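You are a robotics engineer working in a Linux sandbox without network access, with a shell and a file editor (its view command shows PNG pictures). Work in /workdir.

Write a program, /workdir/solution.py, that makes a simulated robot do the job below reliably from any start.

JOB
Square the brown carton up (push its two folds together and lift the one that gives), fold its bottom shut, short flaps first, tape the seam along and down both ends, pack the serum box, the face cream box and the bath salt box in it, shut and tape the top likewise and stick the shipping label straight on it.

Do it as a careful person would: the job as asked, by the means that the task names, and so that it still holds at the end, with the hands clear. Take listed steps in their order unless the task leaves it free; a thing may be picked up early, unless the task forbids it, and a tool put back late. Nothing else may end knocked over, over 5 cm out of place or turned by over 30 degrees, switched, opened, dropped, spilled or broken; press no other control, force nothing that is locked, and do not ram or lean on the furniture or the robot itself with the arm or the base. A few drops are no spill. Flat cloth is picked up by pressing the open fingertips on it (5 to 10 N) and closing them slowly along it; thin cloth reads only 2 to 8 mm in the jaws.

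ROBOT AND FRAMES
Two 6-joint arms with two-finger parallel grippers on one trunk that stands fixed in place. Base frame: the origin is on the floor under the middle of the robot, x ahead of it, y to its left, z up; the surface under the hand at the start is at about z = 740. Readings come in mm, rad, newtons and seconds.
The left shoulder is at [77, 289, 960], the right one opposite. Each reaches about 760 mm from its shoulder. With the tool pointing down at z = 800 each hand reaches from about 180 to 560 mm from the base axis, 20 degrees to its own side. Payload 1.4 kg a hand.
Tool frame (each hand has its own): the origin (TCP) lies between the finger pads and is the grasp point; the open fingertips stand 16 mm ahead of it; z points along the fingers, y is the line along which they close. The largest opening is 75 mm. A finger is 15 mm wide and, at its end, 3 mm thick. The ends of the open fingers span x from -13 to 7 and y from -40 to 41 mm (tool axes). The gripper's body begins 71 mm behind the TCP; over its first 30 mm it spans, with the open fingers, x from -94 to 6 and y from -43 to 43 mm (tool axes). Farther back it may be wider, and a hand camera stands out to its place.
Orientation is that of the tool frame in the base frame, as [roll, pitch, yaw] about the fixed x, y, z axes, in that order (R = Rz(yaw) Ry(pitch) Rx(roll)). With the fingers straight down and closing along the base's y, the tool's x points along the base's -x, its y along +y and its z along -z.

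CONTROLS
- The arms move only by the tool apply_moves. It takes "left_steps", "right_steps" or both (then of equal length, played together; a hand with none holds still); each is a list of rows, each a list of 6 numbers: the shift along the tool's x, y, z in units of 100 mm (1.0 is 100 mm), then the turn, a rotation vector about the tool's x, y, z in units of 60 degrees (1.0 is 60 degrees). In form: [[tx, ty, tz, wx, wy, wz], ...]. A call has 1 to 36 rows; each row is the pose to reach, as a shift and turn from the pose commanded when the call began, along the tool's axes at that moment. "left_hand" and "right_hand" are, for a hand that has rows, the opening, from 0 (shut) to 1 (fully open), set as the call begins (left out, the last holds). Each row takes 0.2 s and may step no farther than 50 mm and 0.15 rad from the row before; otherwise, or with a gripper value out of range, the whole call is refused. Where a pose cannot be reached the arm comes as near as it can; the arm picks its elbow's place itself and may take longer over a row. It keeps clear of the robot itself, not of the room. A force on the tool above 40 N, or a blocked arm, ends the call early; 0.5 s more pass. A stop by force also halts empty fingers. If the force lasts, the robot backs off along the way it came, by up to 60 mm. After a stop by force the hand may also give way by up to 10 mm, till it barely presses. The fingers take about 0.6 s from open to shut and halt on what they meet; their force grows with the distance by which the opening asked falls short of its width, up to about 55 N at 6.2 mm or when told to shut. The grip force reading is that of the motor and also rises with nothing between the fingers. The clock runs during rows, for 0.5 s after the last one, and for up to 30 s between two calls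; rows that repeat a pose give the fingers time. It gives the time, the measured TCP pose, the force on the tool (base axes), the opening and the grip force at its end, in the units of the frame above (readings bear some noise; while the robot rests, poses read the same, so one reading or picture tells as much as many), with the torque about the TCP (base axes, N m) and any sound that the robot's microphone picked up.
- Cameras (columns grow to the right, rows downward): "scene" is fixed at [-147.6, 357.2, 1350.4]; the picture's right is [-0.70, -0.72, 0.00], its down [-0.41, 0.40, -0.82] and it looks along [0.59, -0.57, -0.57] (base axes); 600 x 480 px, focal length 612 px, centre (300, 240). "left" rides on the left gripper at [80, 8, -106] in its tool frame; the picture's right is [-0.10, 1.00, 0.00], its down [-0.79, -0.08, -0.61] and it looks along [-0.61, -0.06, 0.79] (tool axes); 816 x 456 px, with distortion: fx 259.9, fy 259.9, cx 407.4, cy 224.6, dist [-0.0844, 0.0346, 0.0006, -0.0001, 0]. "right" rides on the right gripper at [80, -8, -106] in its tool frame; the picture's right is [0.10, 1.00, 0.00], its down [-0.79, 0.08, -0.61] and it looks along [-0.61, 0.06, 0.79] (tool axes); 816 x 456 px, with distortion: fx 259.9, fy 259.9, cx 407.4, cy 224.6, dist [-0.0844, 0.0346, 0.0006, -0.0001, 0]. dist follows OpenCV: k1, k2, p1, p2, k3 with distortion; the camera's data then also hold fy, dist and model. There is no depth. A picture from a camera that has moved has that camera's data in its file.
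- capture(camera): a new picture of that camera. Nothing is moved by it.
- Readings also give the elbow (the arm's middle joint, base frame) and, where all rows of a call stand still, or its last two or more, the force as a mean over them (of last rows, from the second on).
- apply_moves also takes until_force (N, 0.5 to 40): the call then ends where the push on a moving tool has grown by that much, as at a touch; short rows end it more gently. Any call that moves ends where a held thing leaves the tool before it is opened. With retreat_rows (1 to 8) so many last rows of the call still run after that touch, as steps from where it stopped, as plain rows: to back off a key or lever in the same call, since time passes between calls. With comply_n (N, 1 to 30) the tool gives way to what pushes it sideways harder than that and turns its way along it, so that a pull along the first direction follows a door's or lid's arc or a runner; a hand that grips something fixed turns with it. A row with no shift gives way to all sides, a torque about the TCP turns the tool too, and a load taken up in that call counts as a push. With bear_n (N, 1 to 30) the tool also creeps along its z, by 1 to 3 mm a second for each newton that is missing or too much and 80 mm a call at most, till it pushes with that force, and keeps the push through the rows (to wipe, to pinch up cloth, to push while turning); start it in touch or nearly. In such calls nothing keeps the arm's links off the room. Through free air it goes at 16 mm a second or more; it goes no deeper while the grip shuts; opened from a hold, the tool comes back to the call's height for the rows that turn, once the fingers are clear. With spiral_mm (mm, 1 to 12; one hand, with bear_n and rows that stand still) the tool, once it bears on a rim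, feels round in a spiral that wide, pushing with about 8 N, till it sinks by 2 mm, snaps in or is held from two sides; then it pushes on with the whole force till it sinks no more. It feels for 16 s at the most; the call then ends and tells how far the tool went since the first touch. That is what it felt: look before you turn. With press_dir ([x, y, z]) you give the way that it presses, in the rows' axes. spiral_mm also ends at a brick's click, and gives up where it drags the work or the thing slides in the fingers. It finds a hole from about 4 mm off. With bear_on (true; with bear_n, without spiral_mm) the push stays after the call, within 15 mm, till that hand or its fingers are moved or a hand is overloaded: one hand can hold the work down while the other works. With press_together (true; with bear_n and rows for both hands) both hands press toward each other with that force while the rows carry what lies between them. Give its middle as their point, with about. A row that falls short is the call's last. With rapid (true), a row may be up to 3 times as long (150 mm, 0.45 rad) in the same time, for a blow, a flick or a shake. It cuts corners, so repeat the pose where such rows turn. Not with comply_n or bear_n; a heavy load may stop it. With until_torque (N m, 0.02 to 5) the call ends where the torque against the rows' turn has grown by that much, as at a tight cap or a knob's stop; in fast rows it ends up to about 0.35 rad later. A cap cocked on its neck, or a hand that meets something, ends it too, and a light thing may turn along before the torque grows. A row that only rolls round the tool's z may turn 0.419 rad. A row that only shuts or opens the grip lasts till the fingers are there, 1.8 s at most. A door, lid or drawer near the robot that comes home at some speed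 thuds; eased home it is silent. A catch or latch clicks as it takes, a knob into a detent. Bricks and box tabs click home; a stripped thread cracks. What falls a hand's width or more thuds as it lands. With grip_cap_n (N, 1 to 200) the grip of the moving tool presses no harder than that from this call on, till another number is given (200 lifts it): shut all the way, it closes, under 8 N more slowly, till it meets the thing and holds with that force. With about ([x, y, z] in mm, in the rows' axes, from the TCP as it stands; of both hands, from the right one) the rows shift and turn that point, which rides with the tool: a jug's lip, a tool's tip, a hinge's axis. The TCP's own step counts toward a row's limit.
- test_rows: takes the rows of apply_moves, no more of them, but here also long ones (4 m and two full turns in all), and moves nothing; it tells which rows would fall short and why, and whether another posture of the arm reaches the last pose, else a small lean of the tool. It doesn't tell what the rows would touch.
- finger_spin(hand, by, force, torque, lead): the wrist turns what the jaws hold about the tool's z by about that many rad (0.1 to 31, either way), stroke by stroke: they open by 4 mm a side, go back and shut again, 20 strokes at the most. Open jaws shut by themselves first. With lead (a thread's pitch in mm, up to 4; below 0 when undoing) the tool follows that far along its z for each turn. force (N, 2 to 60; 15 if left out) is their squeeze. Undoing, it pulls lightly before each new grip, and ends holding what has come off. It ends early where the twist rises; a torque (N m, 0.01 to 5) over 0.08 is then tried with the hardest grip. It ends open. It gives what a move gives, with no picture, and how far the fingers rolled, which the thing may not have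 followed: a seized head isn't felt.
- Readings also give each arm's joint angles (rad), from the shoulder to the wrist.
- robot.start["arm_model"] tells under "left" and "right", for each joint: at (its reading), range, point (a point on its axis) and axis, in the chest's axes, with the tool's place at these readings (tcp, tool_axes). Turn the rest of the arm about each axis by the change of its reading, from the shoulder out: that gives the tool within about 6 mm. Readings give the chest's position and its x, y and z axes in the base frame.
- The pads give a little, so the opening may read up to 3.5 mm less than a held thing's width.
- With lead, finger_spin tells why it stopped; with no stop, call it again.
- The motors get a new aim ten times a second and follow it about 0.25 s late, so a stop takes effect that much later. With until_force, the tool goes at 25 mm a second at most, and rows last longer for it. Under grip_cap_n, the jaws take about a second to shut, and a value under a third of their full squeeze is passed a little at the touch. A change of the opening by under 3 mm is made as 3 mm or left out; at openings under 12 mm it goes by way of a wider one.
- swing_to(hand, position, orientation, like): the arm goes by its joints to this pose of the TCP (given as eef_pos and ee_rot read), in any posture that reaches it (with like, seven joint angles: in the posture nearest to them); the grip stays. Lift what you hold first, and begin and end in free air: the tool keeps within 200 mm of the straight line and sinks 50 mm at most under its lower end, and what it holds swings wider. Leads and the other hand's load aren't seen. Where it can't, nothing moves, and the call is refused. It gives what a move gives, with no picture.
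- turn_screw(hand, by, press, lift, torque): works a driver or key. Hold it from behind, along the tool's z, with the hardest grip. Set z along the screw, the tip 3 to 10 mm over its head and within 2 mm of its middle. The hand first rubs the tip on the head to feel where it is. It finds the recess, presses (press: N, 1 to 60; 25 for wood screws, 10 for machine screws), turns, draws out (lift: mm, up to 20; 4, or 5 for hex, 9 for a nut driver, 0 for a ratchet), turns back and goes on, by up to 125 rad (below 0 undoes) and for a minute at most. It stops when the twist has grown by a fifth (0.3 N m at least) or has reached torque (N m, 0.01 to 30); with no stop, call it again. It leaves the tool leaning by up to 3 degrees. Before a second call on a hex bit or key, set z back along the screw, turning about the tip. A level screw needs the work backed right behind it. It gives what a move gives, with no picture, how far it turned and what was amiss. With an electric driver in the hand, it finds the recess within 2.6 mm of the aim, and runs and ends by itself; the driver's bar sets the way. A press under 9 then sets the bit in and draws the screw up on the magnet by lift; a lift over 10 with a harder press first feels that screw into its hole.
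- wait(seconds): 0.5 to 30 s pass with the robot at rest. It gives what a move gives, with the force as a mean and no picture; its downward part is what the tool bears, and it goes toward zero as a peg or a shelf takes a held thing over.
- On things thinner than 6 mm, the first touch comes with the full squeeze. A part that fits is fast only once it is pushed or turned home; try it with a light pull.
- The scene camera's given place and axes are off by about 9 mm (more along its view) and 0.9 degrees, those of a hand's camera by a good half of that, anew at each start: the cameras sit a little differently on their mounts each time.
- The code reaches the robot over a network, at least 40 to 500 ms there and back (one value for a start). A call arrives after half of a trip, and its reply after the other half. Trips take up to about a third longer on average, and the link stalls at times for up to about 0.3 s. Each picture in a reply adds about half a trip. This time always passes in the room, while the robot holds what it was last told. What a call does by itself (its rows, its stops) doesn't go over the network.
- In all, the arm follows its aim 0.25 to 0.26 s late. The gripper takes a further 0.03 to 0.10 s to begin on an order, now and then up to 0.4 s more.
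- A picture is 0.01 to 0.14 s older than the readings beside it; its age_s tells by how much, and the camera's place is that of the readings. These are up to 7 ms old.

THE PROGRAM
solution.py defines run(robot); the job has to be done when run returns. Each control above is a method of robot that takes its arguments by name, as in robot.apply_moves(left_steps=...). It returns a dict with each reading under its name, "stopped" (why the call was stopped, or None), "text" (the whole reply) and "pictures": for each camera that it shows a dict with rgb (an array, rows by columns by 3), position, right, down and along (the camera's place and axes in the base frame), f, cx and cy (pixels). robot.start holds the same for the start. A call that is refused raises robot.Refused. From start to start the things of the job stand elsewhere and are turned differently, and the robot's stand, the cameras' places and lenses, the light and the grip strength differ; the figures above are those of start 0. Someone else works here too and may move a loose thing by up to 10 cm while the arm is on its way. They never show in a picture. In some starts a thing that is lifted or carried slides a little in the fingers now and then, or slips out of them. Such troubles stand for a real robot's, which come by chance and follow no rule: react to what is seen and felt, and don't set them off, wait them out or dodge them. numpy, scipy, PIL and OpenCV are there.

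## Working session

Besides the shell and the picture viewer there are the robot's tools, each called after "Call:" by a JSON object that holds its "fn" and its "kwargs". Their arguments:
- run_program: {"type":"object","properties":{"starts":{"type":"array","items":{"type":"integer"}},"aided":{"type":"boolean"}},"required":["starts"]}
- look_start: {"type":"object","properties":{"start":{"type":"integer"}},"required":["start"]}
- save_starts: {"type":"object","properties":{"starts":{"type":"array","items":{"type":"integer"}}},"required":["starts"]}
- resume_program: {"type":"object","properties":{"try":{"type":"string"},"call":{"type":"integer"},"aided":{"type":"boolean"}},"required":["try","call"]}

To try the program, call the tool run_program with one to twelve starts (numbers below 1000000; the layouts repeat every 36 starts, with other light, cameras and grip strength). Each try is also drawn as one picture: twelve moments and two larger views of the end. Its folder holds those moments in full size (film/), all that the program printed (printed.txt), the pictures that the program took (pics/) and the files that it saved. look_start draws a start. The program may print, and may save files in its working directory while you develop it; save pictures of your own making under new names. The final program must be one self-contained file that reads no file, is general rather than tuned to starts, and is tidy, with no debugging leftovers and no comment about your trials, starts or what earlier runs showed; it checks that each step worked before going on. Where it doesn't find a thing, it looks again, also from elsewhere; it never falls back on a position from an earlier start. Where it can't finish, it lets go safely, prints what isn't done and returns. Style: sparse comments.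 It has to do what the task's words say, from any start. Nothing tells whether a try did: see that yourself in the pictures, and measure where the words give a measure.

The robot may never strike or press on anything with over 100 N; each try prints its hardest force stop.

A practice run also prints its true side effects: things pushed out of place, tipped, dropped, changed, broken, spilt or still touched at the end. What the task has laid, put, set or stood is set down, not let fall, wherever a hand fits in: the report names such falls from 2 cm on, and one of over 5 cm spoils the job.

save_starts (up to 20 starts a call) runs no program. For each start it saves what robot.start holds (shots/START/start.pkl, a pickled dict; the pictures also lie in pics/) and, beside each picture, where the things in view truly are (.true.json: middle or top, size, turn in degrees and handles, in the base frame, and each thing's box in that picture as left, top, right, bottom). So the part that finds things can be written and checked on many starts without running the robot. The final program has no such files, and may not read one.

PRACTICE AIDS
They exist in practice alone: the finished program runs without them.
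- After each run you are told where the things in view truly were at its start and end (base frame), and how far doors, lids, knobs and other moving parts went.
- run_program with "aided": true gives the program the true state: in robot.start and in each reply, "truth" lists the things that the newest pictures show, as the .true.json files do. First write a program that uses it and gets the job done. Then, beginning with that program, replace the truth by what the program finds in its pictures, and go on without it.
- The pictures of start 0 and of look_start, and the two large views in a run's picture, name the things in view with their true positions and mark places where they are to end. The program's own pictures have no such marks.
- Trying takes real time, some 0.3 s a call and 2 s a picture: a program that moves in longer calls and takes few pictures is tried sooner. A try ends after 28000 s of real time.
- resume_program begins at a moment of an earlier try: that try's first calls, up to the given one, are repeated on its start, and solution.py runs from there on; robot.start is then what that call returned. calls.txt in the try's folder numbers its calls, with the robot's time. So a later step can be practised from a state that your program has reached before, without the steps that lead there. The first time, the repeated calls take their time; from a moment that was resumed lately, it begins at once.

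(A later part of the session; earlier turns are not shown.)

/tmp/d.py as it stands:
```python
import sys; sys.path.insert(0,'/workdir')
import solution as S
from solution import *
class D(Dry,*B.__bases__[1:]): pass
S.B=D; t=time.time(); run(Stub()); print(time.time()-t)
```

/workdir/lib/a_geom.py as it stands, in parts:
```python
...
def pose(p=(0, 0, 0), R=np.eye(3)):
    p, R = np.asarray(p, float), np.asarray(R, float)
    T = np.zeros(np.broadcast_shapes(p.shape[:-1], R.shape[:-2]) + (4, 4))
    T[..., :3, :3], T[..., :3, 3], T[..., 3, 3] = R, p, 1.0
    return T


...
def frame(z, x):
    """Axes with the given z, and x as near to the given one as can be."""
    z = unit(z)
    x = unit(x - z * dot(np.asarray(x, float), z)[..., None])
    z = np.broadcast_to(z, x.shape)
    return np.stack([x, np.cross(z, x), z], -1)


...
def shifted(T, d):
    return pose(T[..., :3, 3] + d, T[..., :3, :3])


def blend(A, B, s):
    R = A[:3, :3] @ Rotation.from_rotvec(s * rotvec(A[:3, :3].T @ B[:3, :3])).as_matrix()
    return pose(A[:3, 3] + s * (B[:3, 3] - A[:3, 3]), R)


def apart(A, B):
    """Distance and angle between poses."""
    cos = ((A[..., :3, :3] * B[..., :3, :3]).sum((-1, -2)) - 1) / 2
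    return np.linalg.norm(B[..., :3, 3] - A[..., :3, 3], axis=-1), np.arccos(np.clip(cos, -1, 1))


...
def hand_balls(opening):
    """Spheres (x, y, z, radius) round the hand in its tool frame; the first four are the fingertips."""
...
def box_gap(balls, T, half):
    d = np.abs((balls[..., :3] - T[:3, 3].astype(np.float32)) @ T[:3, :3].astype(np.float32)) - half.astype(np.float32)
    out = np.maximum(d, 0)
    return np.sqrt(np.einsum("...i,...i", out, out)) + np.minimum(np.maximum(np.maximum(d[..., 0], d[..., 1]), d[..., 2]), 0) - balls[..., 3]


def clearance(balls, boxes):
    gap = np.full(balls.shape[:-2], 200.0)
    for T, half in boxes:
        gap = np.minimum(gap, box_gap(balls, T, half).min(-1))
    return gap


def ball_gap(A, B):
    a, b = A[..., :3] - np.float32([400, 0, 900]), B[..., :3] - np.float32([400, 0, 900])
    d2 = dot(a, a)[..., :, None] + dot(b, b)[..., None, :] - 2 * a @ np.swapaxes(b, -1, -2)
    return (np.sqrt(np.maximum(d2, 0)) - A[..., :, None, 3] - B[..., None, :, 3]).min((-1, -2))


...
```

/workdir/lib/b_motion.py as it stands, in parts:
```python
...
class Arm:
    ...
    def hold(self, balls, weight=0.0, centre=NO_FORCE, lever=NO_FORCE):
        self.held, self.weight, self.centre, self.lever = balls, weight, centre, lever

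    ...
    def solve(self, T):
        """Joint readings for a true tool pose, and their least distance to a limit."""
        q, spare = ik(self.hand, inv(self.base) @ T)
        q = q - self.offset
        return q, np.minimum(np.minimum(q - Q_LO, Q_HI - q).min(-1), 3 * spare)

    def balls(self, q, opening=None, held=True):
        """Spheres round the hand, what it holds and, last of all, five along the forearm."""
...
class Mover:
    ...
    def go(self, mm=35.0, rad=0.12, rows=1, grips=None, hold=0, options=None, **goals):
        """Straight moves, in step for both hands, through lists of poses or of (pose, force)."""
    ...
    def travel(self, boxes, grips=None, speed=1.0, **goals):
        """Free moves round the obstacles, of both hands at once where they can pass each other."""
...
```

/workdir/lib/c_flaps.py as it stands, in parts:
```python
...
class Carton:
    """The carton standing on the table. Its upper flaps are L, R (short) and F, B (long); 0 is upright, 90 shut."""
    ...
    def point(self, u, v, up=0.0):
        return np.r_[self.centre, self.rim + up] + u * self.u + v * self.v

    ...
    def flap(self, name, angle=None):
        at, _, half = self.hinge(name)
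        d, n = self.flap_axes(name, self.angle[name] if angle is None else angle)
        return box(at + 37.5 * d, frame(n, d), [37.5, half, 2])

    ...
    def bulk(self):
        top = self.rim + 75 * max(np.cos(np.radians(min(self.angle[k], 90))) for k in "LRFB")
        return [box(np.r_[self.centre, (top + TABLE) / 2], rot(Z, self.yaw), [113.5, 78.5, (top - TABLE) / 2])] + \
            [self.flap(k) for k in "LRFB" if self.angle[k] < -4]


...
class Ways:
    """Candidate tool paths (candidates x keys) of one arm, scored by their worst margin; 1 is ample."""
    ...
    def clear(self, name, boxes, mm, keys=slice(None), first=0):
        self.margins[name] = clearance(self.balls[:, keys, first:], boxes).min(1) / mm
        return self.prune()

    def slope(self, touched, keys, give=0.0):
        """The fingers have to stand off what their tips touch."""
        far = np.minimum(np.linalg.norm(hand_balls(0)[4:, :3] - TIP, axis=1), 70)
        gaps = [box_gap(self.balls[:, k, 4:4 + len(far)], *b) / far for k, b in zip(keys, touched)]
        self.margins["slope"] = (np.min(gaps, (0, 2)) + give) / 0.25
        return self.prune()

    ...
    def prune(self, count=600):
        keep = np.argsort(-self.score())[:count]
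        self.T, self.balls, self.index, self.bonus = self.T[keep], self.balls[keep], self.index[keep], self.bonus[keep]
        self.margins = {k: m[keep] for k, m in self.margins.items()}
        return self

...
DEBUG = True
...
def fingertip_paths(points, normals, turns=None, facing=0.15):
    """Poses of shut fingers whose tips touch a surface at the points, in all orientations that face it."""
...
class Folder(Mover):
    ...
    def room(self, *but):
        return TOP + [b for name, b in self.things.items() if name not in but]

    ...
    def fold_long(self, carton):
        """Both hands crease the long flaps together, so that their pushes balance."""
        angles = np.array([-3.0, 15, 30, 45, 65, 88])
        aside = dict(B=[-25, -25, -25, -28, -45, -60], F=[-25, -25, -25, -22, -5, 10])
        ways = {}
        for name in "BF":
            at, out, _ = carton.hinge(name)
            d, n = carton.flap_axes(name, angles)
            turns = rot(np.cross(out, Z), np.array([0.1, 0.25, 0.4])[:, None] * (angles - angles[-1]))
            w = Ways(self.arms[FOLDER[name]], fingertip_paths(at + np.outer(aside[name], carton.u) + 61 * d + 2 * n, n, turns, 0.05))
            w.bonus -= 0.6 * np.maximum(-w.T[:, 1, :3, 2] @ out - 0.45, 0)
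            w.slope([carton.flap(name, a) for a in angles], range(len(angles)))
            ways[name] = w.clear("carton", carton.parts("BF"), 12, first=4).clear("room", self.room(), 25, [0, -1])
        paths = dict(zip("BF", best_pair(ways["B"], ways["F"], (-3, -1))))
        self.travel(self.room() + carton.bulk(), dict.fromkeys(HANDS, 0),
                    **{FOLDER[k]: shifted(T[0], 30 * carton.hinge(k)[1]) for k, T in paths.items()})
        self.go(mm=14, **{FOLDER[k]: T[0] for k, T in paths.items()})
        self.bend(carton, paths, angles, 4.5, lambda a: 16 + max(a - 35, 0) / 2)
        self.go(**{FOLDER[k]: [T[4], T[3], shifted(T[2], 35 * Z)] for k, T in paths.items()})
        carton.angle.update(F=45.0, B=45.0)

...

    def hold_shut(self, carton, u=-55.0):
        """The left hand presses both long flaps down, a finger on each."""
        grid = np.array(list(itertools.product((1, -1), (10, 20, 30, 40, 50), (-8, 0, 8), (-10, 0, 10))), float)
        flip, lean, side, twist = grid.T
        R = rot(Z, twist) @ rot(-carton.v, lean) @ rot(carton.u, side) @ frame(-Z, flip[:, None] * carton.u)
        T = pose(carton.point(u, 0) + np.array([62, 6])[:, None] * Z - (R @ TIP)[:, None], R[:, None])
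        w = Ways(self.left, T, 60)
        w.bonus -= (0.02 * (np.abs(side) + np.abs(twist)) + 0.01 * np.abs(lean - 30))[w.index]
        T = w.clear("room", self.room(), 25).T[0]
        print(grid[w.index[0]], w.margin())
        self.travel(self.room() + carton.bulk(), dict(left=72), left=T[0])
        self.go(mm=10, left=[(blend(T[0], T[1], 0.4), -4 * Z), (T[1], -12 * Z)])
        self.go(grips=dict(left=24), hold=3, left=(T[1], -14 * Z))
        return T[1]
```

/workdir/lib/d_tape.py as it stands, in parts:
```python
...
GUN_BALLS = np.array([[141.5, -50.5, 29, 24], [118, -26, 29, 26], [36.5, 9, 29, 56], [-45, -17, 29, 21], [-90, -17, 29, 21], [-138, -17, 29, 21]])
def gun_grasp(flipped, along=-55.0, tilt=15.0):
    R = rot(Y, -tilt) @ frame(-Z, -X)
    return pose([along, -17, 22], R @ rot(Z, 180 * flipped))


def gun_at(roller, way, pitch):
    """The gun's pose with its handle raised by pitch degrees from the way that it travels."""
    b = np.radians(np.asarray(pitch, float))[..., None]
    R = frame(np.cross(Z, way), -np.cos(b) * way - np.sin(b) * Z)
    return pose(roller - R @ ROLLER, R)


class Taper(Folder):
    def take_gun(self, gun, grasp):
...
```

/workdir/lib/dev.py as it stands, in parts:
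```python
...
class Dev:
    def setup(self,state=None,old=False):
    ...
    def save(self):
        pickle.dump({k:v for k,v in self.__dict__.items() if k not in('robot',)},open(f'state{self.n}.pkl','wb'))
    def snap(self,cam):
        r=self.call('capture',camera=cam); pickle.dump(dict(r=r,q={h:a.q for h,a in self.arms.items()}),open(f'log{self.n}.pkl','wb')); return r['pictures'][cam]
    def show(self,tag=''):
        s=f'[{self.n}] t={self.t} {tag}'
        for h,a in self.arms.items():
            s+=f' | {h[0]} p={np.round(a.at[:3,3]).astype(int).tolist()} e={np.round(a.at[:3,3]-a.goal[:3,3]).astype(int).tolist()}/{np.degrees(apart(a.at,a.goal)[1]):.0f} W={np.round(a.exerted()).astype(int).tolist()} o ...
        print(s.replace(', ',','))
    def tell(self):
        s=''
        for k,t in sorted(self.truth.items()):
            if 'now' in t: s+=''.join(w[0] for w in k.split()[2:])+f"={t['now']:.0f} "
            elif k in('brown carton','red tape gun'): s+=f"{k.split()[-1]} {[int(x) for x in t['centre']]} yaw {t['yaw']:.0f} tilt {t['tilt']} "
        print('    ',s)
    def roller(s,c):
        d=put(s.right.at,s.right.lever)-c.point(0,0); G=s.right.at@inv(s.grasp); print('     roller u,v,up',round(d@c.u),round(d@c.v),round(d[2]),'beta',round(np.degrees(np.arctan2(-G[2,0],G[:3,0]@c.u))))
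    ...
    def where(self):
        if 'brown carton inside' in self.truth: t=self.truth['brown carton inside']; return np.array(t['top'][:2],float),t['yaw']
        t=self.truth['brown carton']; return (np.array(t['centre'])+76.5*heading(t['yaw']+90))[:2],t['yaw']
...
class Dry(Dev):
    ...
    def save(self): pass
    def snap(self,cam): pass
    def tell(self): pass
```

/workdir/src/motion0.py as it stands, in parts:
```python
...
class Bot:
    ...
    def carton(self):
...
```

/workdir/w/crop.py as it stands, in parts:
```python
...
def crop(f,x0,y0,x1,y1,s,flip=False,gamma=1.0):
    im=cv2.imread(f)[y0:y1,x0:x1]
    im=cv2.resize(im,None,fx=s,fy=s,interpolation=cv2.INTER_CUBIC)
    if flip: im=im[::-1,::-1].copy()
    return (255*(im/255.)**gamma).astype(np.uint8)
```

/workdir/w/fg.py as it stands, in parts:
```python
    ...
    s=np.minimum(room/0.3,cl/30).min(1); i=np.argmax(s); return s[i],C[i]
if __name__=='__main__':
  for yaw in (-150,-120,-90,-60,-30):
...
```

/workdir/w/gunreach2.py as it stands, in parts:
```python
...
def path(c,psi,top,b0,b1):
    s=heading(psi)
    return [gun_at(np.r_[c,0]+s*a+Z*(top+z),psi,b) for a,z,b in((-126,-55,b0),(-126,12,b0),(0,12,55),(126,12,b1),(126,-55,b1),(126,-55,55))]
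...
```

View /workdir/w/a.png

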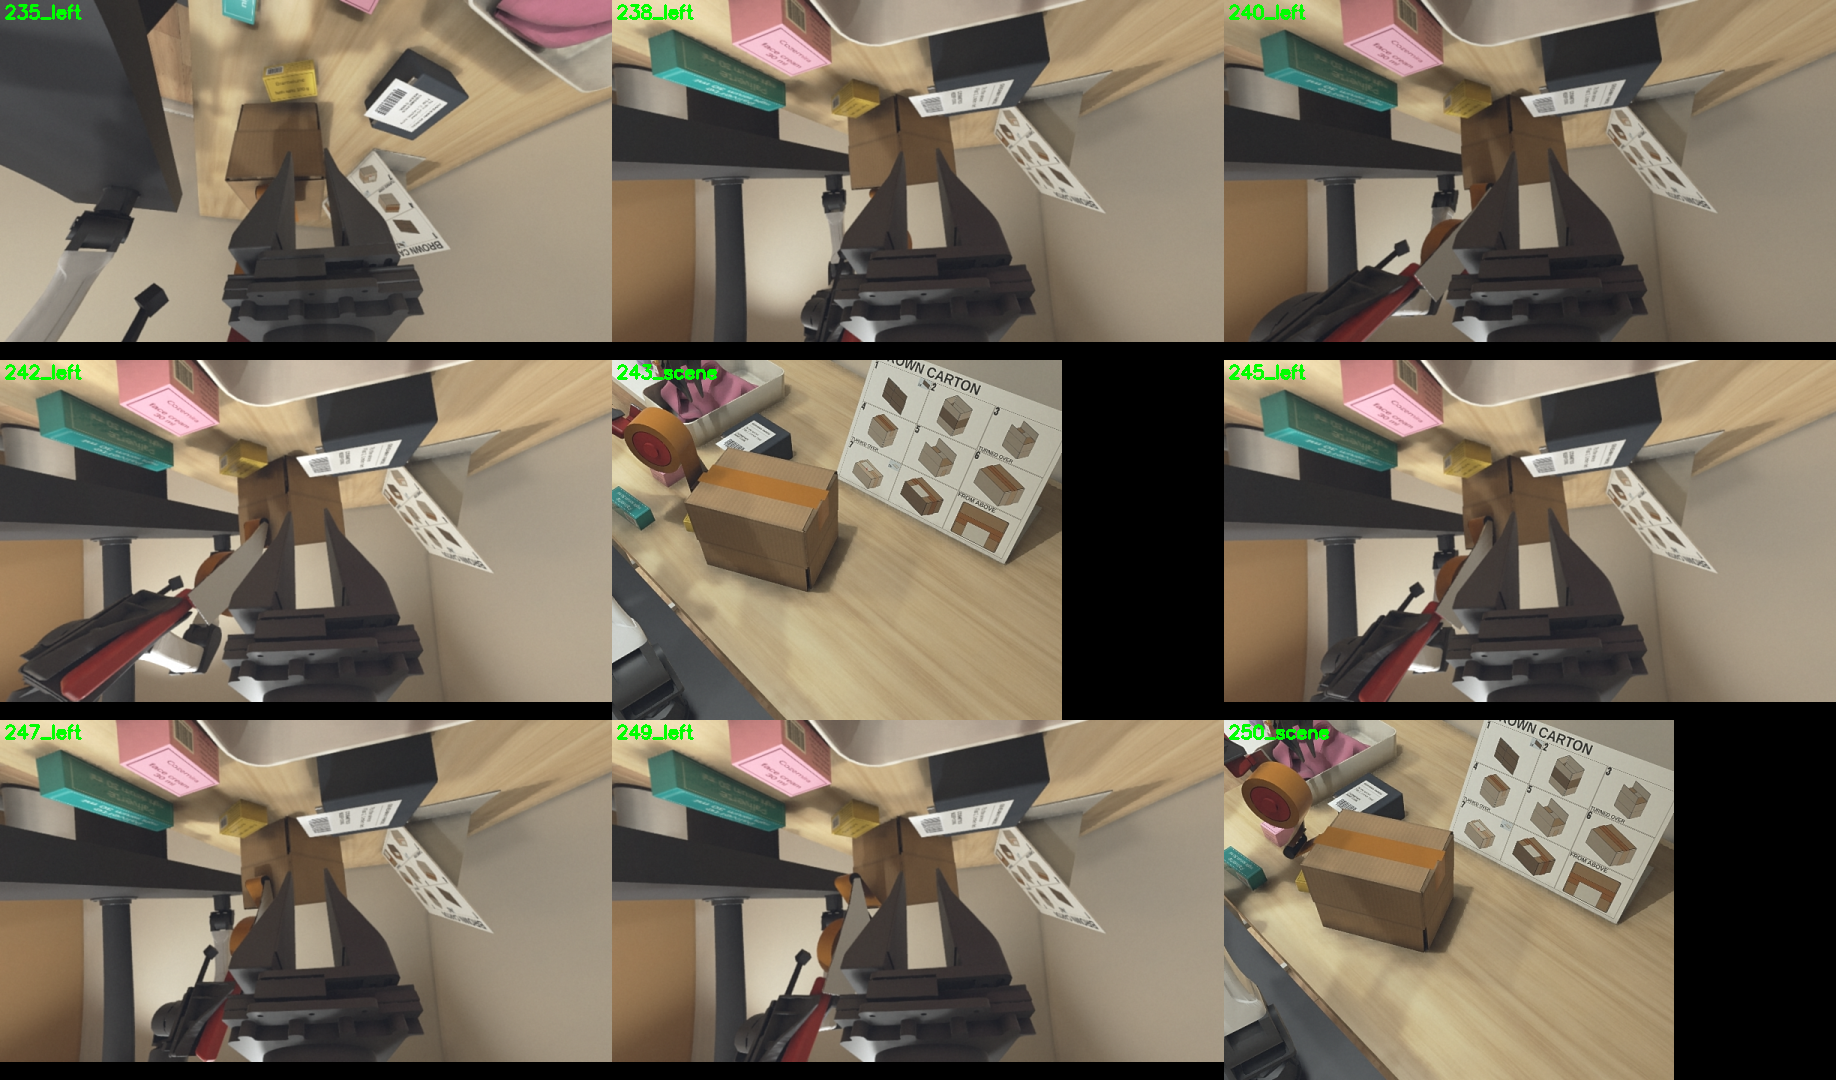

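```bash
cd /workdir; python - <<'E'
from PIL import Image
c=Image.new('RGB',(1600,1000))
for i,n in enumerate((242,245,247,249)):
    c.paste(Image.open(f'runs/055_start19/pics/{n}_left.png').crop((280,150,400,300)).resize((400,500),Image.LANCZOS),(400*i,0))
for i,n in enumerate((243,250)):
    c.paste(Image.open(f'runs/055_start19/pics/{n}_scene.png').crop((30,90,190,190)).resize((800,500),Image.LANCZOS),(800*i,500))
c.save('w/a.png')
E
```

```text
(no output)
```

View /workdir/w/a.png

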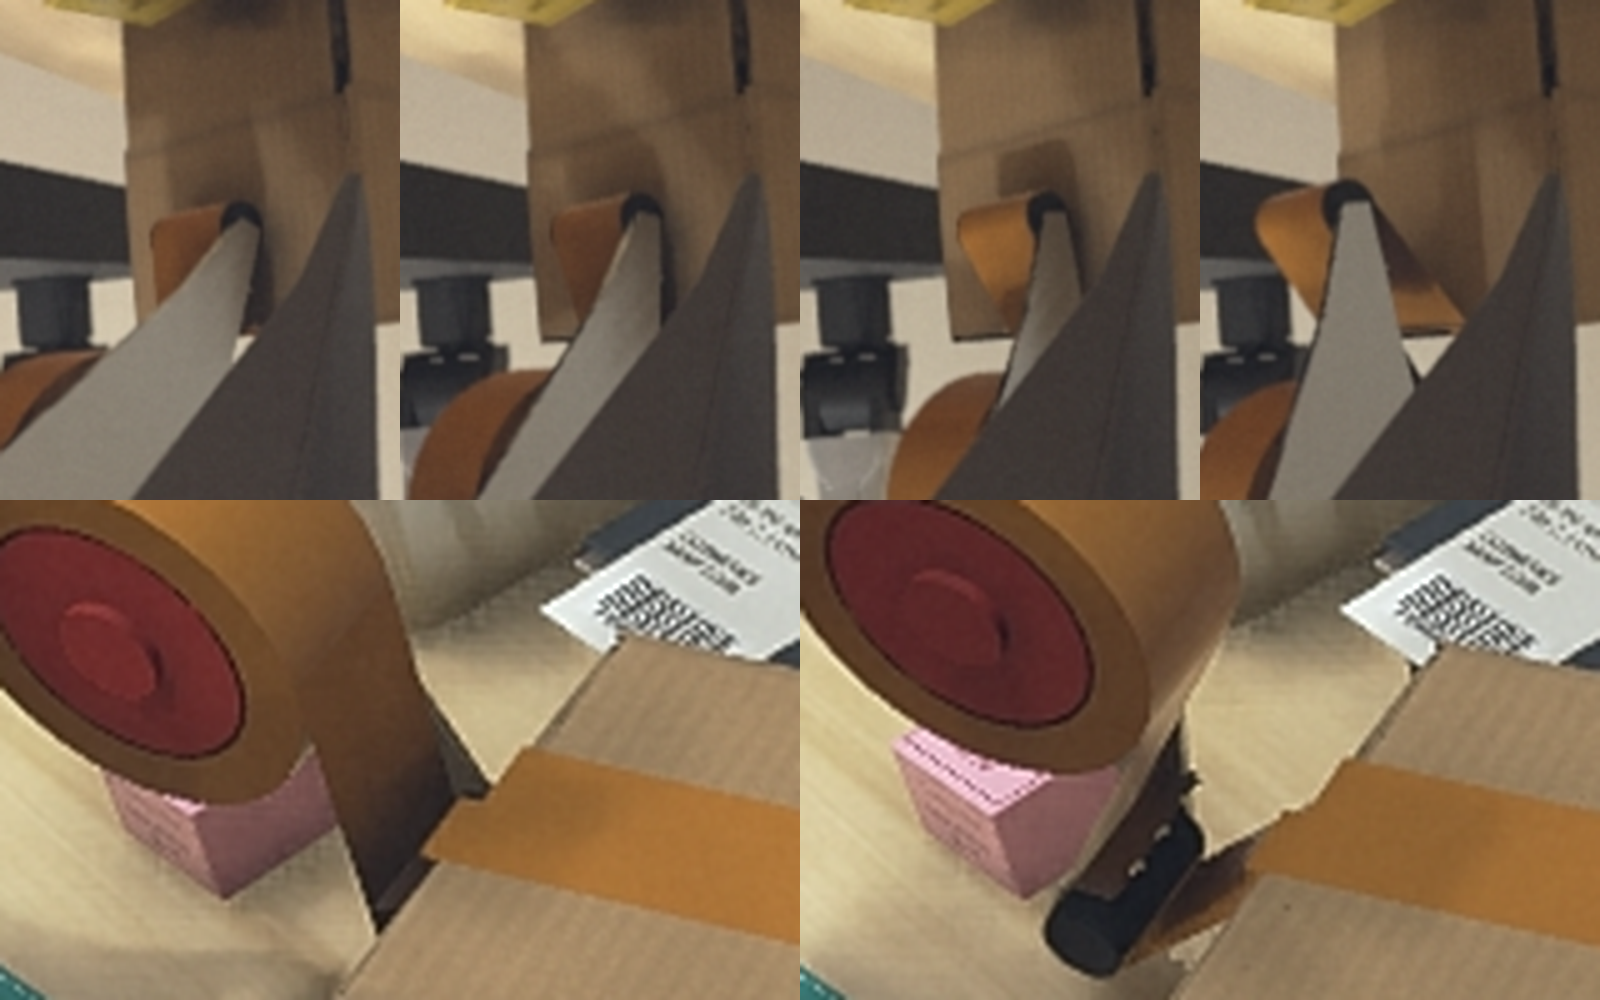

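```bash
cd /workdir
cat >> lib/d_tape.py <<'E'

    def beside(self, carton, run):
        """Where the left hand can press on the far flap while the gun passes through the poses of run."""
        gun = self.right.balls(self.right.solve(np.array(run))[0])
        spots = [carton.point(u, 56, 3) for u in (-75, -45, -15, 15)]
        T = np.concatenate([fingertip_paths(p[None], Z[None], facing=0.6) for p in spots])
        w = Ways(self.left, T).slope([carton.flap("B")], [0]).clear("room", self.room(), 25).prune(400)
        w.margins["gun"] = np.array([ball_gap(one, gun).min() for one in w.balls]) / 35
        w.bonus += 0.5 * -w.T[:, 0, 2, 2]
        w.prune()
        if DEBUG: print('   beside', {k: round(float(m[0]), 1) for k, m in w.margins.items()}, (np.c_[carton.u, carton.v, Z].T @ np.c_[w.T[0, 0, :3, :3], w.T[0, 0, :3, 3] - carton.point(0, 0)]).round(2).tolist())
        return w.T[0, 0]
E
cat > solution.py <<'E'
import sys; sys.path.insert(0,'/workdir/lib')
from dev import *
from d_tape import *
class B(Dev,Taper): pass
def run(robot):
    b=B(robot).setup('055_start19/state179')
    c=Carton([406,-96],-64,916); c.angle.update(R=91,L=94,F=90,B=90)
    P=lambda u,up,beta: gun_at(c.point(u,0,up),-c.u,beta)@b.grasp
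    H=b.beside(c,[P(*a) for a in [(-90,15,60),(-110,15,40),(-125,-5,30),(-125,-55,30),(-125,-55,60),(-125,-55,70)]])
    b.travel(b.room()+c.bulk(),dict(left=0),left=shifted(H,25*Z))
    b.go(mm=10,left=[H,(H,-12*Z)],hold=2); b.show('hold'); b.snap('scene')
    b.go(mm=8,right=[(P(-105,15,45),-6*Z),(P(-116,13,40),-4*Z+1*c.u),(P(-124,4,35),3*c.u-1*Z),(P(-125.5,-10,30),4.5*c.u)]); b.show('corner'); b.roller(c); b.snap('scene'); b.tell()
    b.go(mm=8,right=[(P(-125.5,-55,30),4.5*c.u)]); b.show('down'); b.roller(c); b.snap('scene'); b.tell()
    for beta in (45,58,70):
        b.go(mm=12,right=[(P(-125.5,-55,beta),4.5*c.u)]); b.show('tilt'); b.roller(c)
    b.go(mm=12,right=[P(-165,-55,70)]); b.show('away'); b.roller(c); b.snap('left'); b.snap('scene'); b.tell()
E
python /tmp/d.py
```

```text
   beside {'reach': 3.6, 'trunk': 8.0, 'slope': 2.3, 'room': 6.8, 'gun': -0.5} [[-0.71, 0.03, 0.7, -55.56], [-0.2, 0.95, -0.24, 59.99], [-0.68, -0.31, -0.67, 19.06]]
[181] t=4.6 hold | l p=[436,-20,935] e=[0,0,0]/0 W=[0,0,-12] o=24.1 | r p=[341,21,1118] e=[0,0,0]/0 W=[-1,2,-7] o=21.7
[182] t=10.3 corner | l p=[436,-20,935] e=[0,0,0]/0 W=[0,0,-12] o=24.1 | r p=[290,158,1033] e=[0,0,0]/0 W=[2,-4,0] o=21.7
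     roller u,v,up -125 0 -10 beta 30
[183] t=12.4 down | l p=[436,-20,935] e=[0,0,0]/0 W=[0,0,-12] o=24.1 | r p=[290,158,988] e=[0,0,0]/0 W=[2,-4,0] o=21.7
     roller u,v,up -126 0 -55 beta 30
[184] t=14.3 tilt | l p=[436,-20,935] e=[0,0,0]/0 W=[0,0,-12] o=24.1 | r p=[307,123,1024] e=[0,0,0]/0 W=[2,-4,0] o=21.7
     roller u,v,up -126 0 -55 beta 45
[185] t=16.0 tilt | l p=[436,-20,935] e=[0,0,0]/0 W=[0,0,-12] o=24.1 | r p=[324,88,1045] e=[0,0,0]/0 W=[2,-4,0] o=21.7
     roller u,v,up -126 0 -55 beta 58
[186] t=17.7 tilt | l p=[436,-20,935] e=[0,0,0]/0 W=[0,0,-12] o=24.1 | r p=[342,52,1057] e=[0,0,0]/0 W=[2,-4,0] o=21.7
     roller u,v,up -125 0 -55 beta 70
[187] t=19.4 away | l p=[436,-20,935] e=[0,0,0]/0 W=[0,0,-12] o=24.1 | r p=[324,87,1057] e=[0,0,0]/0 W=[0,0,0] o=21.7
     roller u,v,up -165 0 -55 beta 70
0.09443497657775879
```

```bash
cd /workdir; cat > w/place1.py <<'E'
import sys; sys.path.insert(0,'/workdir/lib')
from d_tape import *
L,Rr=Arm('left'),Arm('right'); L.aim=Rr.aim=np.array([.4,.3,1.5,1.2,1.57,0]); Rr.width=24
def setgrasp(g):
    D=inv(g); Rr.hold(np.c_[put(D,GUN_BALLS[:,:3]),GUN_BALLS[:,3]])
def test(c,g,far,spots=(-75,-40,0)):
    P=lambda u,up,beta: gun_at(c.point(u,0,up),-c.u,beta)@g
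    start=np.array([P(150,-55,85),P(125,-55,85),P(115,15,85),P(20,15,85)])
    run=np.array([P(20,15,75),P(-40,15,(75+far[0])/2),P(-110,15,far[0]),P(-125,-55,far[0]),P(-125,-55,far[1]),P(-160,-55,far[1])])
    q,m=Rr.solve(run); m0=Rr.solve(start)[1].min(); gun=Rr.balls(q)
    tr=clearance(gun[:,:-3],TRUNK).min()
    if min(m0,m.min())<0.15 or tr<15: return None
    T=np.concatenate([fingertip_paths(c.point(u,56,3)[None],Z[None],facing=0.5) for u in spots])
    ql,ml=L.solve(T[:,0]); k=np.where(ml>0.25)[0][::3]
    if not len(k): return None
    B=L.balls(ql[k],0); far_=np.minimum(np.linalg.norm(hand_balls(0)[4:,:3]-TIP,axis=1),70)
    ok=(box_gap(B[:,4:4+len(far_)],*c.flap('B',90))/far_).min(1)>0.2
    if not ok.any(): return None
    B=B[ok]; k=k[ok]
    gap=np.min([ball_gap(B[:,::2],gg[None]) for gg in gun],0)
    return gap.max(),m0,m.min(),tr
if __name__=='__main__':
  for rim in (916,847):
   for far in ((30,60),):
    g=gun_grasp(1); setgrasp(g)
    for yaw in (-90,-75,-60,-45,-30,-15):
        print('rim',rim,far,'yaw',yaw)
        for x in (340,400,460,520):
            row=[]
            for y in (-240,-180,-120,-60,0,60):
                r=test(Carton([x,y],yaw,rim),g,far); row.append('      .     ' if r is None else f'{r[0]:4.0f}/{r[1]:.1f}/{r[2]:.1f}')
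            if any('/' in s for s in row): print('  x',x,' '.join(row))
E
time python w/place1.py
```

```text
rim 916 (30, 60) yaw -90
  x 400  -44/0.6/0.2  -36/0.6/0.2       .            .            .            .     
  x 460  -43/0.8/0.3  -35/0.7/0.3       .            .            .            .     
  x 520  -50/1.0/0.4  -40/0.9/0.4       .            .            .            .     
rim 916 (30, 60) yaw -75
  x 340    5/0.6/0.2   -1/0.6/0.2       .            .            .            .     
  x 400  -18/0.8/0.3  -14/0.7/0.3  -16/0.7/0.3       .            .            .     
  x 460  -31/0.9/0.5  -31/0.9/0.4  -29/0.9/0.4  -31/0.9/0.3       .            .     
  x 520  -41/1.0/0.6  -31/1.1/0.5  -45/1.1/0.5       .            .            .     
rim 916 (30, 60) yaw -60
  x 340   35/0.5/0.2   35/0.7/0.2   27/0.7/0.2       .            .            .     
  x 400   33/0.6/0.4   15/0.8/0.4   20/0.8/0.4    3/0.8/0.4       .            .     
  x 460   11/0.7/0.6   14/0.8/0.6   -2/1.0/0.5  -11/1.1/0.5       .            .     
  x 520  -26/0.7/0.7  -25/0.9/0.7  -13/1.0/0.6  -20/1.1/0.6  -21/1.3/0.6       .     
rim 916 (30, 60) yaw -45
  x 340       .        36/0.5/0.3   39/0.7/0.3   37/0.8/0.4       .            .     
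  x 400   37/0.4/0.3   35/0.6/0.5   35/0.7/0.5   38/0.9/0.5       .            .     
  x 460   31/0.5/0.3   35/0.6/0.5   35/0.7/0.7   31/0.9/0.7   19/1.0/0.6       .     
  x 520   16/0.5/0.3   23/0.6/0.5   27/0.7/0.7   19/0.9/0.8    3/1.0/0.8   -4/1.0/0.7
rim 916 (30, 60) yaw -30
  x 340       .            .        37/0.5/0.4   37/0.7/0.5   38/0.8/0.5       .     
  x 400       .            .        36/0.5/0.3   36/0.6/0.6   38/0.8/0.7       .     
  x 460       .            .        36/0.5/0.3   38/0.6/0.5   36/0.8/0.7       .     
  x 520       .            .        36/0.3/0.4   35/0.4/0.6   38/0.2/0.7       .     
rim 916 (30, 60) yaw -15
  x 400       .            .            .        37/0.5/0.2   38/0.6/0.4   38/0.7/0.6
  x 460       .            .            .        37/0.3/0.2   36/0.2/0.4       .     
rim 847 (30, 60) yaw -90
  x 400  -31/0.4/0.2  -30/0.4/0.2       .            .            .            .     
  x 460  -45/0.6/0.3  -36/0.5/0.3       .            .            .            .     
  x 520  -54/0.8/0.4  -32/0.7/0.4       .            .            .            .     
rim 847 (30, 60) yaw -75
  x 400   -3/0.6/0.3   -3/0.5/0.3   -3/0.5/0.3       .            .            .     
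  x 460  -26/0.7/0.5  -18/0.7/0.4  -16/0.7/0.4  -16/0.7/0.3       .            .     
  x 520  -35/1.0/0.6  -32/0.9/0.5  -30/0.9/0.5  -30/0.9/0.3       .            .     
rim 847 (30, 60) yaw -60
  x 460   22/0.7/0.4   16/0.8/0.6   11/0.9/0.5    2/0.9/0.5       .            .     
  x 520   -4/0.7/0.4  -10/0.9/0.6   -7/1.0/0.6  -11/1.1/0.6   -8/1.1/0.6       .     
rim 847 (30, 60) yaw -45
  x 460   34/0.5/0.2   38/0.6/0.3   35/0.7/0.4   36/0.9/0.6   34/1.0/0.6       .     
  x 520   23/0.5/0.2   34/0.6/0.3   34/0.7/0.4   25/0.9/0.6   13/1.0/0.7       .     
rim 847 (30, 60) yaw -30
  x 520       .            .        34/0.5/0.2   36/0.6/0.3   36/0.7/0.4   38/0.8/0.6
rim 847 (30, 60) yaw -15
real	0m2.231s
user	0m2.141s
sys	0m0.272s
```

```bash
cd /workdir; python - <<'E'
import sys; sys.path.insert(0,'w')
from place1 import *
for g in (gun_grasp(1),gun_grasp(1,-55,30),gun_grasp(1,-80,15)):
  setgrasp(g)
  for far in ((0,50),(15,50),(30,50),(30,60),(45,60),(45,70)):
    print(far,[None if r is None else np.round(r,1).tolist() for r in (test(c,g,far,(-75,-40,0,40)) for c in (Carton([406,-96],-64,916),Carton([430,-100],-45,916),Carton([430,-100],-45,847)))])
E
python - <<'E'
s=open('/workdir/lib/d_tape.py').read()
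s=s.replace('''        w = Ways(self.left, T).slope([carton.flap("B")], [0]).clear("room", self.room(), 25).prune(400)
        w.margins["gun"] = np.array([ball_gap(one, gun).min() for one in w.balls]) / 35
''','''        w = Ways(self.left, T)
        w.margins["gun"] = np.min([ball_gap(w.balls[:, 0], one) for one in gun], 0) / 30
        w.slope([carton.flap("B")], [0]).clear("room", self.room(), 25)
''')
open('/workdir/lib/d_tape.py','w').write(s)
E
python /tmp/d.py | head -3
```

```text
(0, 50) [None, None, None]
(15, 50) [None, None, None]
(30, 50) [[3.5, 0.8, 0.4, 38.2], [38.9, 0.8, 0.6, 48.1], None]
(30, 60) [[3.5, 0.8, 0.4, 38.2], [36.7, 0.8, 0.6, 48.1], None]
(45, 60) [[0.8, 0.8, 0.5, 83.5], [36.7, 0.8, 0.8, 80.5], [35.7, 0.8, 0.6, 35.5]]
(45, 70) [[0.8, 0.8, 0.5, 83.5], [33.6, 0.8, 0.8, 80.5], [34.5, 0.8, 0.5, 35.5]]
(0, 50) [None, None, None]
(15, 50) [None, None, None]
(30, 50) [None, [38.9, 0.8, 0.4, 58.2], None]
(30, 60) [None, [36.7, 0.8, 0.4, 58.2], None]
(45, 60) [[-5.1, 1.0, 0.4, 96.0], [36.7, 0.8, 0.6, 95.0], [35.7, 0.9, 0.6, 31.6]]
(45, 70) [[-5.1, 1.0, 0.4, 96.0], [33.1, 0.8, 0.6, 95.0], [34.5, 0.9, 0.6, 31.6]]
(0, 50) [None, None, None]
(15, 50) [None, None, None]
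(30, 50) [[-7.3, 0.9, 0.3, 24.5], [38.9, 0.8, 0.5, 54.1], None]
(30, 60) [[-7.3, 0.9, 0.3, 24.5], [36.7, 0.8, 0.5, 54.1], None]
(45, 60) [[-7.1, 0.9, 0.4, 94.7], [36.7, 0.8, 0.7, 90.4], [35.7, 0.8, 0.6, 33.2]]
(45, 70) [[-7.1, 0.9, 0.4, 94.7], [33.6, 0.8, 0.7, 90.4], [34.5, 0.8, 0.6, 33.2]]
   beside {'reach': 3.6, 'trunk': 8.0, 'gun': -0.6, 'slope': 2.3, 'room': 6.8} [[-0.71, 0.03, 0.7, -55.56], [-0.2, 0.95, -0.24, 59.99], [-0.68, -0.31, -0.67, 19.06]]
[181] t=4.6 hold | l p=[436,-20,935] e=[0,0,0]/0 W=[0,0,-12] o=24.1 | r p=[341,21,1118] e=[0,0,0]/0 W=[-1,2,-7] o=21.7
[182] t=10.3 corner | l p=[436,-20,935] e=[0,0,0]/0 W=[0,0,-12] o=24.1 | r p=[290,158,1033] e=[0,0,0]/0 W=[2,-4,0] o=21.7
```

```bash
cd /workdir
tail -1 runs/050_start19/calls.txt
python - <<'E'
s=open('lib/c_flaps.py').read()
a=s.index("    def hold_shut")
s=s[:a].rstrip()+"\n"
s=s.replace("aside = dict(B=[-25, -25, -25, -28, -45, -60], F=[-25, -25, -25, -22, -5, 10])","aside = dict(B=[-22, -22, -22, -22, -25, -30], F=[-16, -16, -16, -16, -13, -8])")
open('lib/c_flaps.py','w').write(s)
s=open('lib/d_tape.py').read()
a=s.index("    def beside")
s=s[:a]+'''    def gun_balls(self, poses):
        return self.right.balls(self.right.solve(np.array(poses))[0])

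    def hold_shut(self, carton, run):
        """The left hand presses both long flaps down, a finger on each, clear of the gun's run."""
        grid = np.array(list(itertools.product((1, -1), (20, 30, 40, 50), (-6, 0, 6), (-12, 0, 12))), float)
        flip, lean, side, twist = grid.T
        R = rot(Z, twist) @ rot(-carton.v, lean) @ rot(carton.u, side) @ frame(-Z, flip[:, None] * carton.u)
        w = Ways(self.left, pose(carton.point(-68, 0) + np.array([62, 5])[:, None] * Z - (R @ TIP)[:, None], R[:, None]), 30)
        w.bonus -= (0.04 * np.abs(side) + 0.02 * np.abs(twist) + 0.01 * lean)[w.index]
        w.margins["gun"] = np.min([ball_gap(w.balls[:, 1], one) for one in self.gun_balls(run)], 0) / 45
        above, down = w.clear("room", self.room(), 25).T[0]
        if DEBUG: print('   hold', grid[w.index[0]], {k: round(float(m[0]), 1) for k, m in w.margins.items()})
        self.travel(self.room() + carton.bulk(), dict(left=72), left=above)
        self.go(mm=10, left=[(blend(above, down, 0.4), -4 * Z), (down, -12 * Z)])
        self.go(grips=dict(left=26), hold=2, left=(down, -14 * Z))
        carton.angle.update(F=90.0, B=90.0)

    def beside(self, carton, run):
        """Where the left hand can press on the far flap while the gun passes through the poses of run."""
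        T = np.concatenate([fingertip_paths(carton.point(u, 57, 3)[None], Z[None], facing=0.6) for u in (-75, -45, -15)])
        w = Ways(self.left, T)
        w.margins["gun"] = np.min([ball_gap(w.balls[:, 0], one) for one in self.gun_balls(run)], 0) / 32
        w.bonus += -0.5 * w.T[:, 0, 2, 2] - 0.3 * apart(w.T[:, 0], self.left.goal)[1]
        w.slope([carton.flap("B")], [0]).clear("room", self.room(), 25)
        if DEBUG: print('   beside', {k: round(float(m[0]), 1) for k, m in w.margins.items()}, (np.c_[carton.u, carton.v, Z].T @ np.c_[w.T[0, 0, :3, 2], w.T[0, 0, :3, 3] - carton.point(0, 0)]).round(2).tolist())
        return w.T[0, 0]

    def tape_run(self, carton, grasp):
        """The roller's way (along the carton, height over the rim, pitch, push along, push down) in three legs."""
        legs = [[(160, -58, 85, 0, 0), (130, -58, 85, 0, 0), (125.5, -58, 85, -5, 0), (125.5, -58, 85, -5, 0), (125.5, -3, 85, -4.5, 0),
                 (122, 9, 85, -3, 1.5), (112, 15, 85, -1, 5), (95, 15, 87, 0, 8), (25, 15, 90, 0, 10)],
                [(-30, 15, 70, 0, 8), (-100, 15, 42, 0, 7), (-114, 14, 40, 0.5, 4), (-123, 7, 38, 2.5, 1.5), (-125.5, -6, 36, 4.5, 0),
                 (-125.5, -60, 36, 4.5, 0)]]
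        return [[(gun_at(carton.point(u, 0, up), -carton.u, pitch) @ grasp, along * carton.u - down * Z) for u, up, pitch, along, down in leg]
                for leg in legs]

    def tape(self, carton):
        first, second = self.tape_run(carton, self.grasp)
        self.travel(self.room() + carton.bulk(), right=first[0][0])
        self.go(mm=10, right=first[1:]); self.show('half'); self.roller(carton)
        press = self.beside(carton, [T for T, _ in first[-1:] + second] + [gun_at(carton.point(-125.5, 0, -60), -carton.u, 65) @ self.grasp])
        T = self.left.goal
        self.go(mm=10, left=[T, shifted(T, 22 * Z)])
        self.go(grips=dict(left=0), left=shifted(press, 22 * Z))
        self.go(mm=10, rows=2, left=[press, (press, -12 * Z)]); self.show('beside'); self.snap('scene'); self.tell()
        self.go(mm=10, right=second[:2]); self.show('top'); self.roller(carton)
        self.go(mm=10, right=second[2:5]); self.show('corner'); self.roller(carton)
        self.go(mm=10, right=second[5:]); self.show('down'); self.roller(carton); self.snap('scene'); self.tell()
'''
open('lib/d_tape.py','w').write(s)
E
cat > solution.py <<'E'
import sys; sys.path.insert(0,'/workdir/lib')
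from dev import *
from d_tape import *
class B(Dev,Taper): pass
def run(robot):
    b=B(robot).setup('050_start19/state143')
    c=Carton([383,-180],-45,916); c.angle.update(R=91,L=93,F=-5,B=-3)
    b.things=dict(sheet=box([780,-244,873],rot(Z,-82),[200,90,135]))
    b.go(options=dict(grip_cap_n=200),**{h:shifted(a.goal,15*Z) for h,a in b.arms.items()}); b.show()
    b.fold_long(c); b.snap('right'); b.tell()
    if not isinstance(robot,Stub): c.centre,c.yaw=b.where()
    b.go(right=shifted(b.right.goal,[-20,-140,0]))
    g=gun_grasp(1)
    b.hold_shut(c,[T for T,_ in b.tape_run(c,g)[0][-2:]]); b.show(); b.snap('scene'); b.tell()
    if not isinstance(robot,Stub): c.centre,c.yaw=b.where()
    b.extra=c.bulk()
    b.take_gun(pose([402,-561,740],rot(Z,45)),g); b.show('gun')
    b.tape(c)
    P=lambda u,up,beta: gun_at(c.point(u,0,up),-c.u,beta)@b.grasp
    for beta in (48,58,68):
        b.go(mm=12,right=[(P(-125.5,-60,beta),4.5*c.u)]); b.show('tilt'); b.roller(c)
    b.go(mm=12,right=[P(-165,-60,65)]); b.show('away'); b.roller(c); b.snap('left'); b.snap('scene'); b.tell()
E
sed -i 's/self.show(f.{target:.0f} .*$/self.show(f"{target:.0f} "+str({k:(round(now[k]),round(float(force[k]),1)) for k in now}))/' lib/c_flaps.py
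python /tmp/d.py | cut -c1-200
```

```text
143 278.3 s capture
[144] t=1.1  | l p=[426,-75,1035] e=[0,0,0]/0 W=[0,0,0] o=0.0 | r p=[364,-140,1038] e=[0,0,0]/0 W=[0,0,0] o=0.0
   pair gap 38.0 [{'reach': 3.0, 'trunk': 5.4, 'slope': 1.3, 'carton': 1.3, 'room': 6.2}, {'reach': 1.9, 'trunk': 3.9, 'slope': 1.5, 'carton': 2.9, 'room': 7.2}]
[147] t=6.6 13 {'B': (13,5.0),'F': (13,5.0)} | l p=[415,-101,984] e=[0,0,0]/0 W=[-3,-3,0] o=0.0 | r p=[321,-222,992] e=[0,0,0]/0 W=[3,3,0] o=0.0
[148] t=7.9 29 {'B': (29,5.4),'F': (29,5.4)} | l p=[404,-113,980] e=[0,0,0]/0 W=[-3,-3,-2] o=0.0 | r p=[333,-209,987] e=[0,0,0]/0 W=[3,3,-2] o=0.0
[149] t=9.2 45 {'B': (45,5.9),'F': (45,5.9)} | l p=[393,-124,972] e=[0,0,0]/0 W=[-3,-3,-3] o=0.0 | r p=[344,-198,978] e=[0,0,0]/0 W=[3,3,-3] o=0.0
[150] t=10.5 66 {'B': (66,6.3),'F': (66,6.3)} | l p=[381,-132,955] e=[0,0,0]/0 W=[-2,-2,-5] o=0.0 | r p=[357,-190,959] e=[0,0,0]/0 W=[2,2,-5] o=0.0
[151] t=11.8 88 {'B': (88,6.6),'F': (88,6.6)} | l p=[371,-134,934] e=[0,0,0]/0 W=[-1,-1,-6] o=0.0 | r p=[366,-189,936] e=[0,0,0]/0 W=[1,1,-6] o=0.0
   hold [-1. 30.  0.  0.] {'reach': 2.1, 'trunk': 4.6, 'gun': 2.4, 'room': 7.1}
[156] t=21.7  | l p=[330,-127,935] e=[0,0,0]/0 W=[0,0,-14] o=0.0 | r p=[314,-349,1022] e=[0,0,0]/0 W=[0,0,0] o=0.0
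[160] t=30.9 gun | l p=[330,-127,935] e=[0,0,0]/0 W=[0,0,-14] o=0.0 | r p=[375,-612,852] e=[0,0,0]/0 W=[0,0,0] o=0.0
[162] t=42.7 half | l p=[330,-127,935] e=[0,0,0]/0 W=[0,0,-14] o=0.0 | r p=[429,-216,1128] e=[0,0,0]/0 W=[0,0,-10] o=0.0
     roller u,v,up 25 0 15 beta 90
   beside {'reach': 2.6, 'trunk': 8.0, 'gun': 1.0, 'slope': 2.3, 'room': 5.7} [[0.44, -21.11], [-0.6, 66.79], [-0.67, 17.88]]
[165] t=48.6 beside | l p=[415,-118,934] e=[0,0,0]/0 W=[0,0,-12] o=0.0 | r p=[429,-216,1128] e=[0,0,0]/0 W=[0,0,-10] o=0.0
[166] t=55.5 top | l p=[415,-118,934] e=[0,0,0]/0 W=[0,0,-12] o=0.0 | r p=[230,-17,1087] e=[0,0,0]/0 W=[0,0,-7] o=0.0
     roller u,v,up -100 0 15 beta 42
[167] t=57.8 corner | l p=[415,-118,934] e=[0,0,0]/0 W=[0,0,-12] o=0.0 | r p=[201,12,1053] e=[0,0,0]/0 W=[3,-3,0] o=0.0
     roller u,v,up -126 0 -6 beta 36
[168] t=59.9 down | l p=[415,-118,934] e=[0,0,0]/0 W=[0,0,-12] o=0.0 | r p=[201,12,999] e=[0,0,0]/0 W=[3,-3,0] o=0.0
     roller u,v,up -125 0 -60 beta 36
[169] t=61.6 tilt | l p=[415,-118,934] e=[0,0,0]/0 W=[0,0,-12] o=0.0 | r p=[224,-11,1024] e=[0,0,0]/0 W=[3,-3,0] o=0.0
     roller u,v,up -125 0 -60 beta 48
[170] t=63.1 tilt | l p=[415,-118,934] e=[0,0,0]/0 W=[0,0,-12] o=0.0 | r p=[246,-33,1040] e=[0,0,0]/0 W=[3,-3,0] o=0.0
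     roller u,v,up -125 0 -60 beta 58
[171] t=64.6 tilt | l p=[415,-118,934] e=[0,0,0]/0 W=[0,0,-12] o=0.0 | r p=[269,-56,1051] e=[0,0,0]/0 W=[3,-3,0] o=0.0
     roller u,v,up -125 0 -60 beta 68
[172] t=66.5 away | l p=[415,-118,934] e=[0,0,0]/0 W=[0,0,-12] o=0.0 | r p=[234,-21,1048] e=[0,0,0]/0 W=[0,0,0] o=0.0
     roller u,v,up -165 0 -60 beta 65
0.8311934471130371
```

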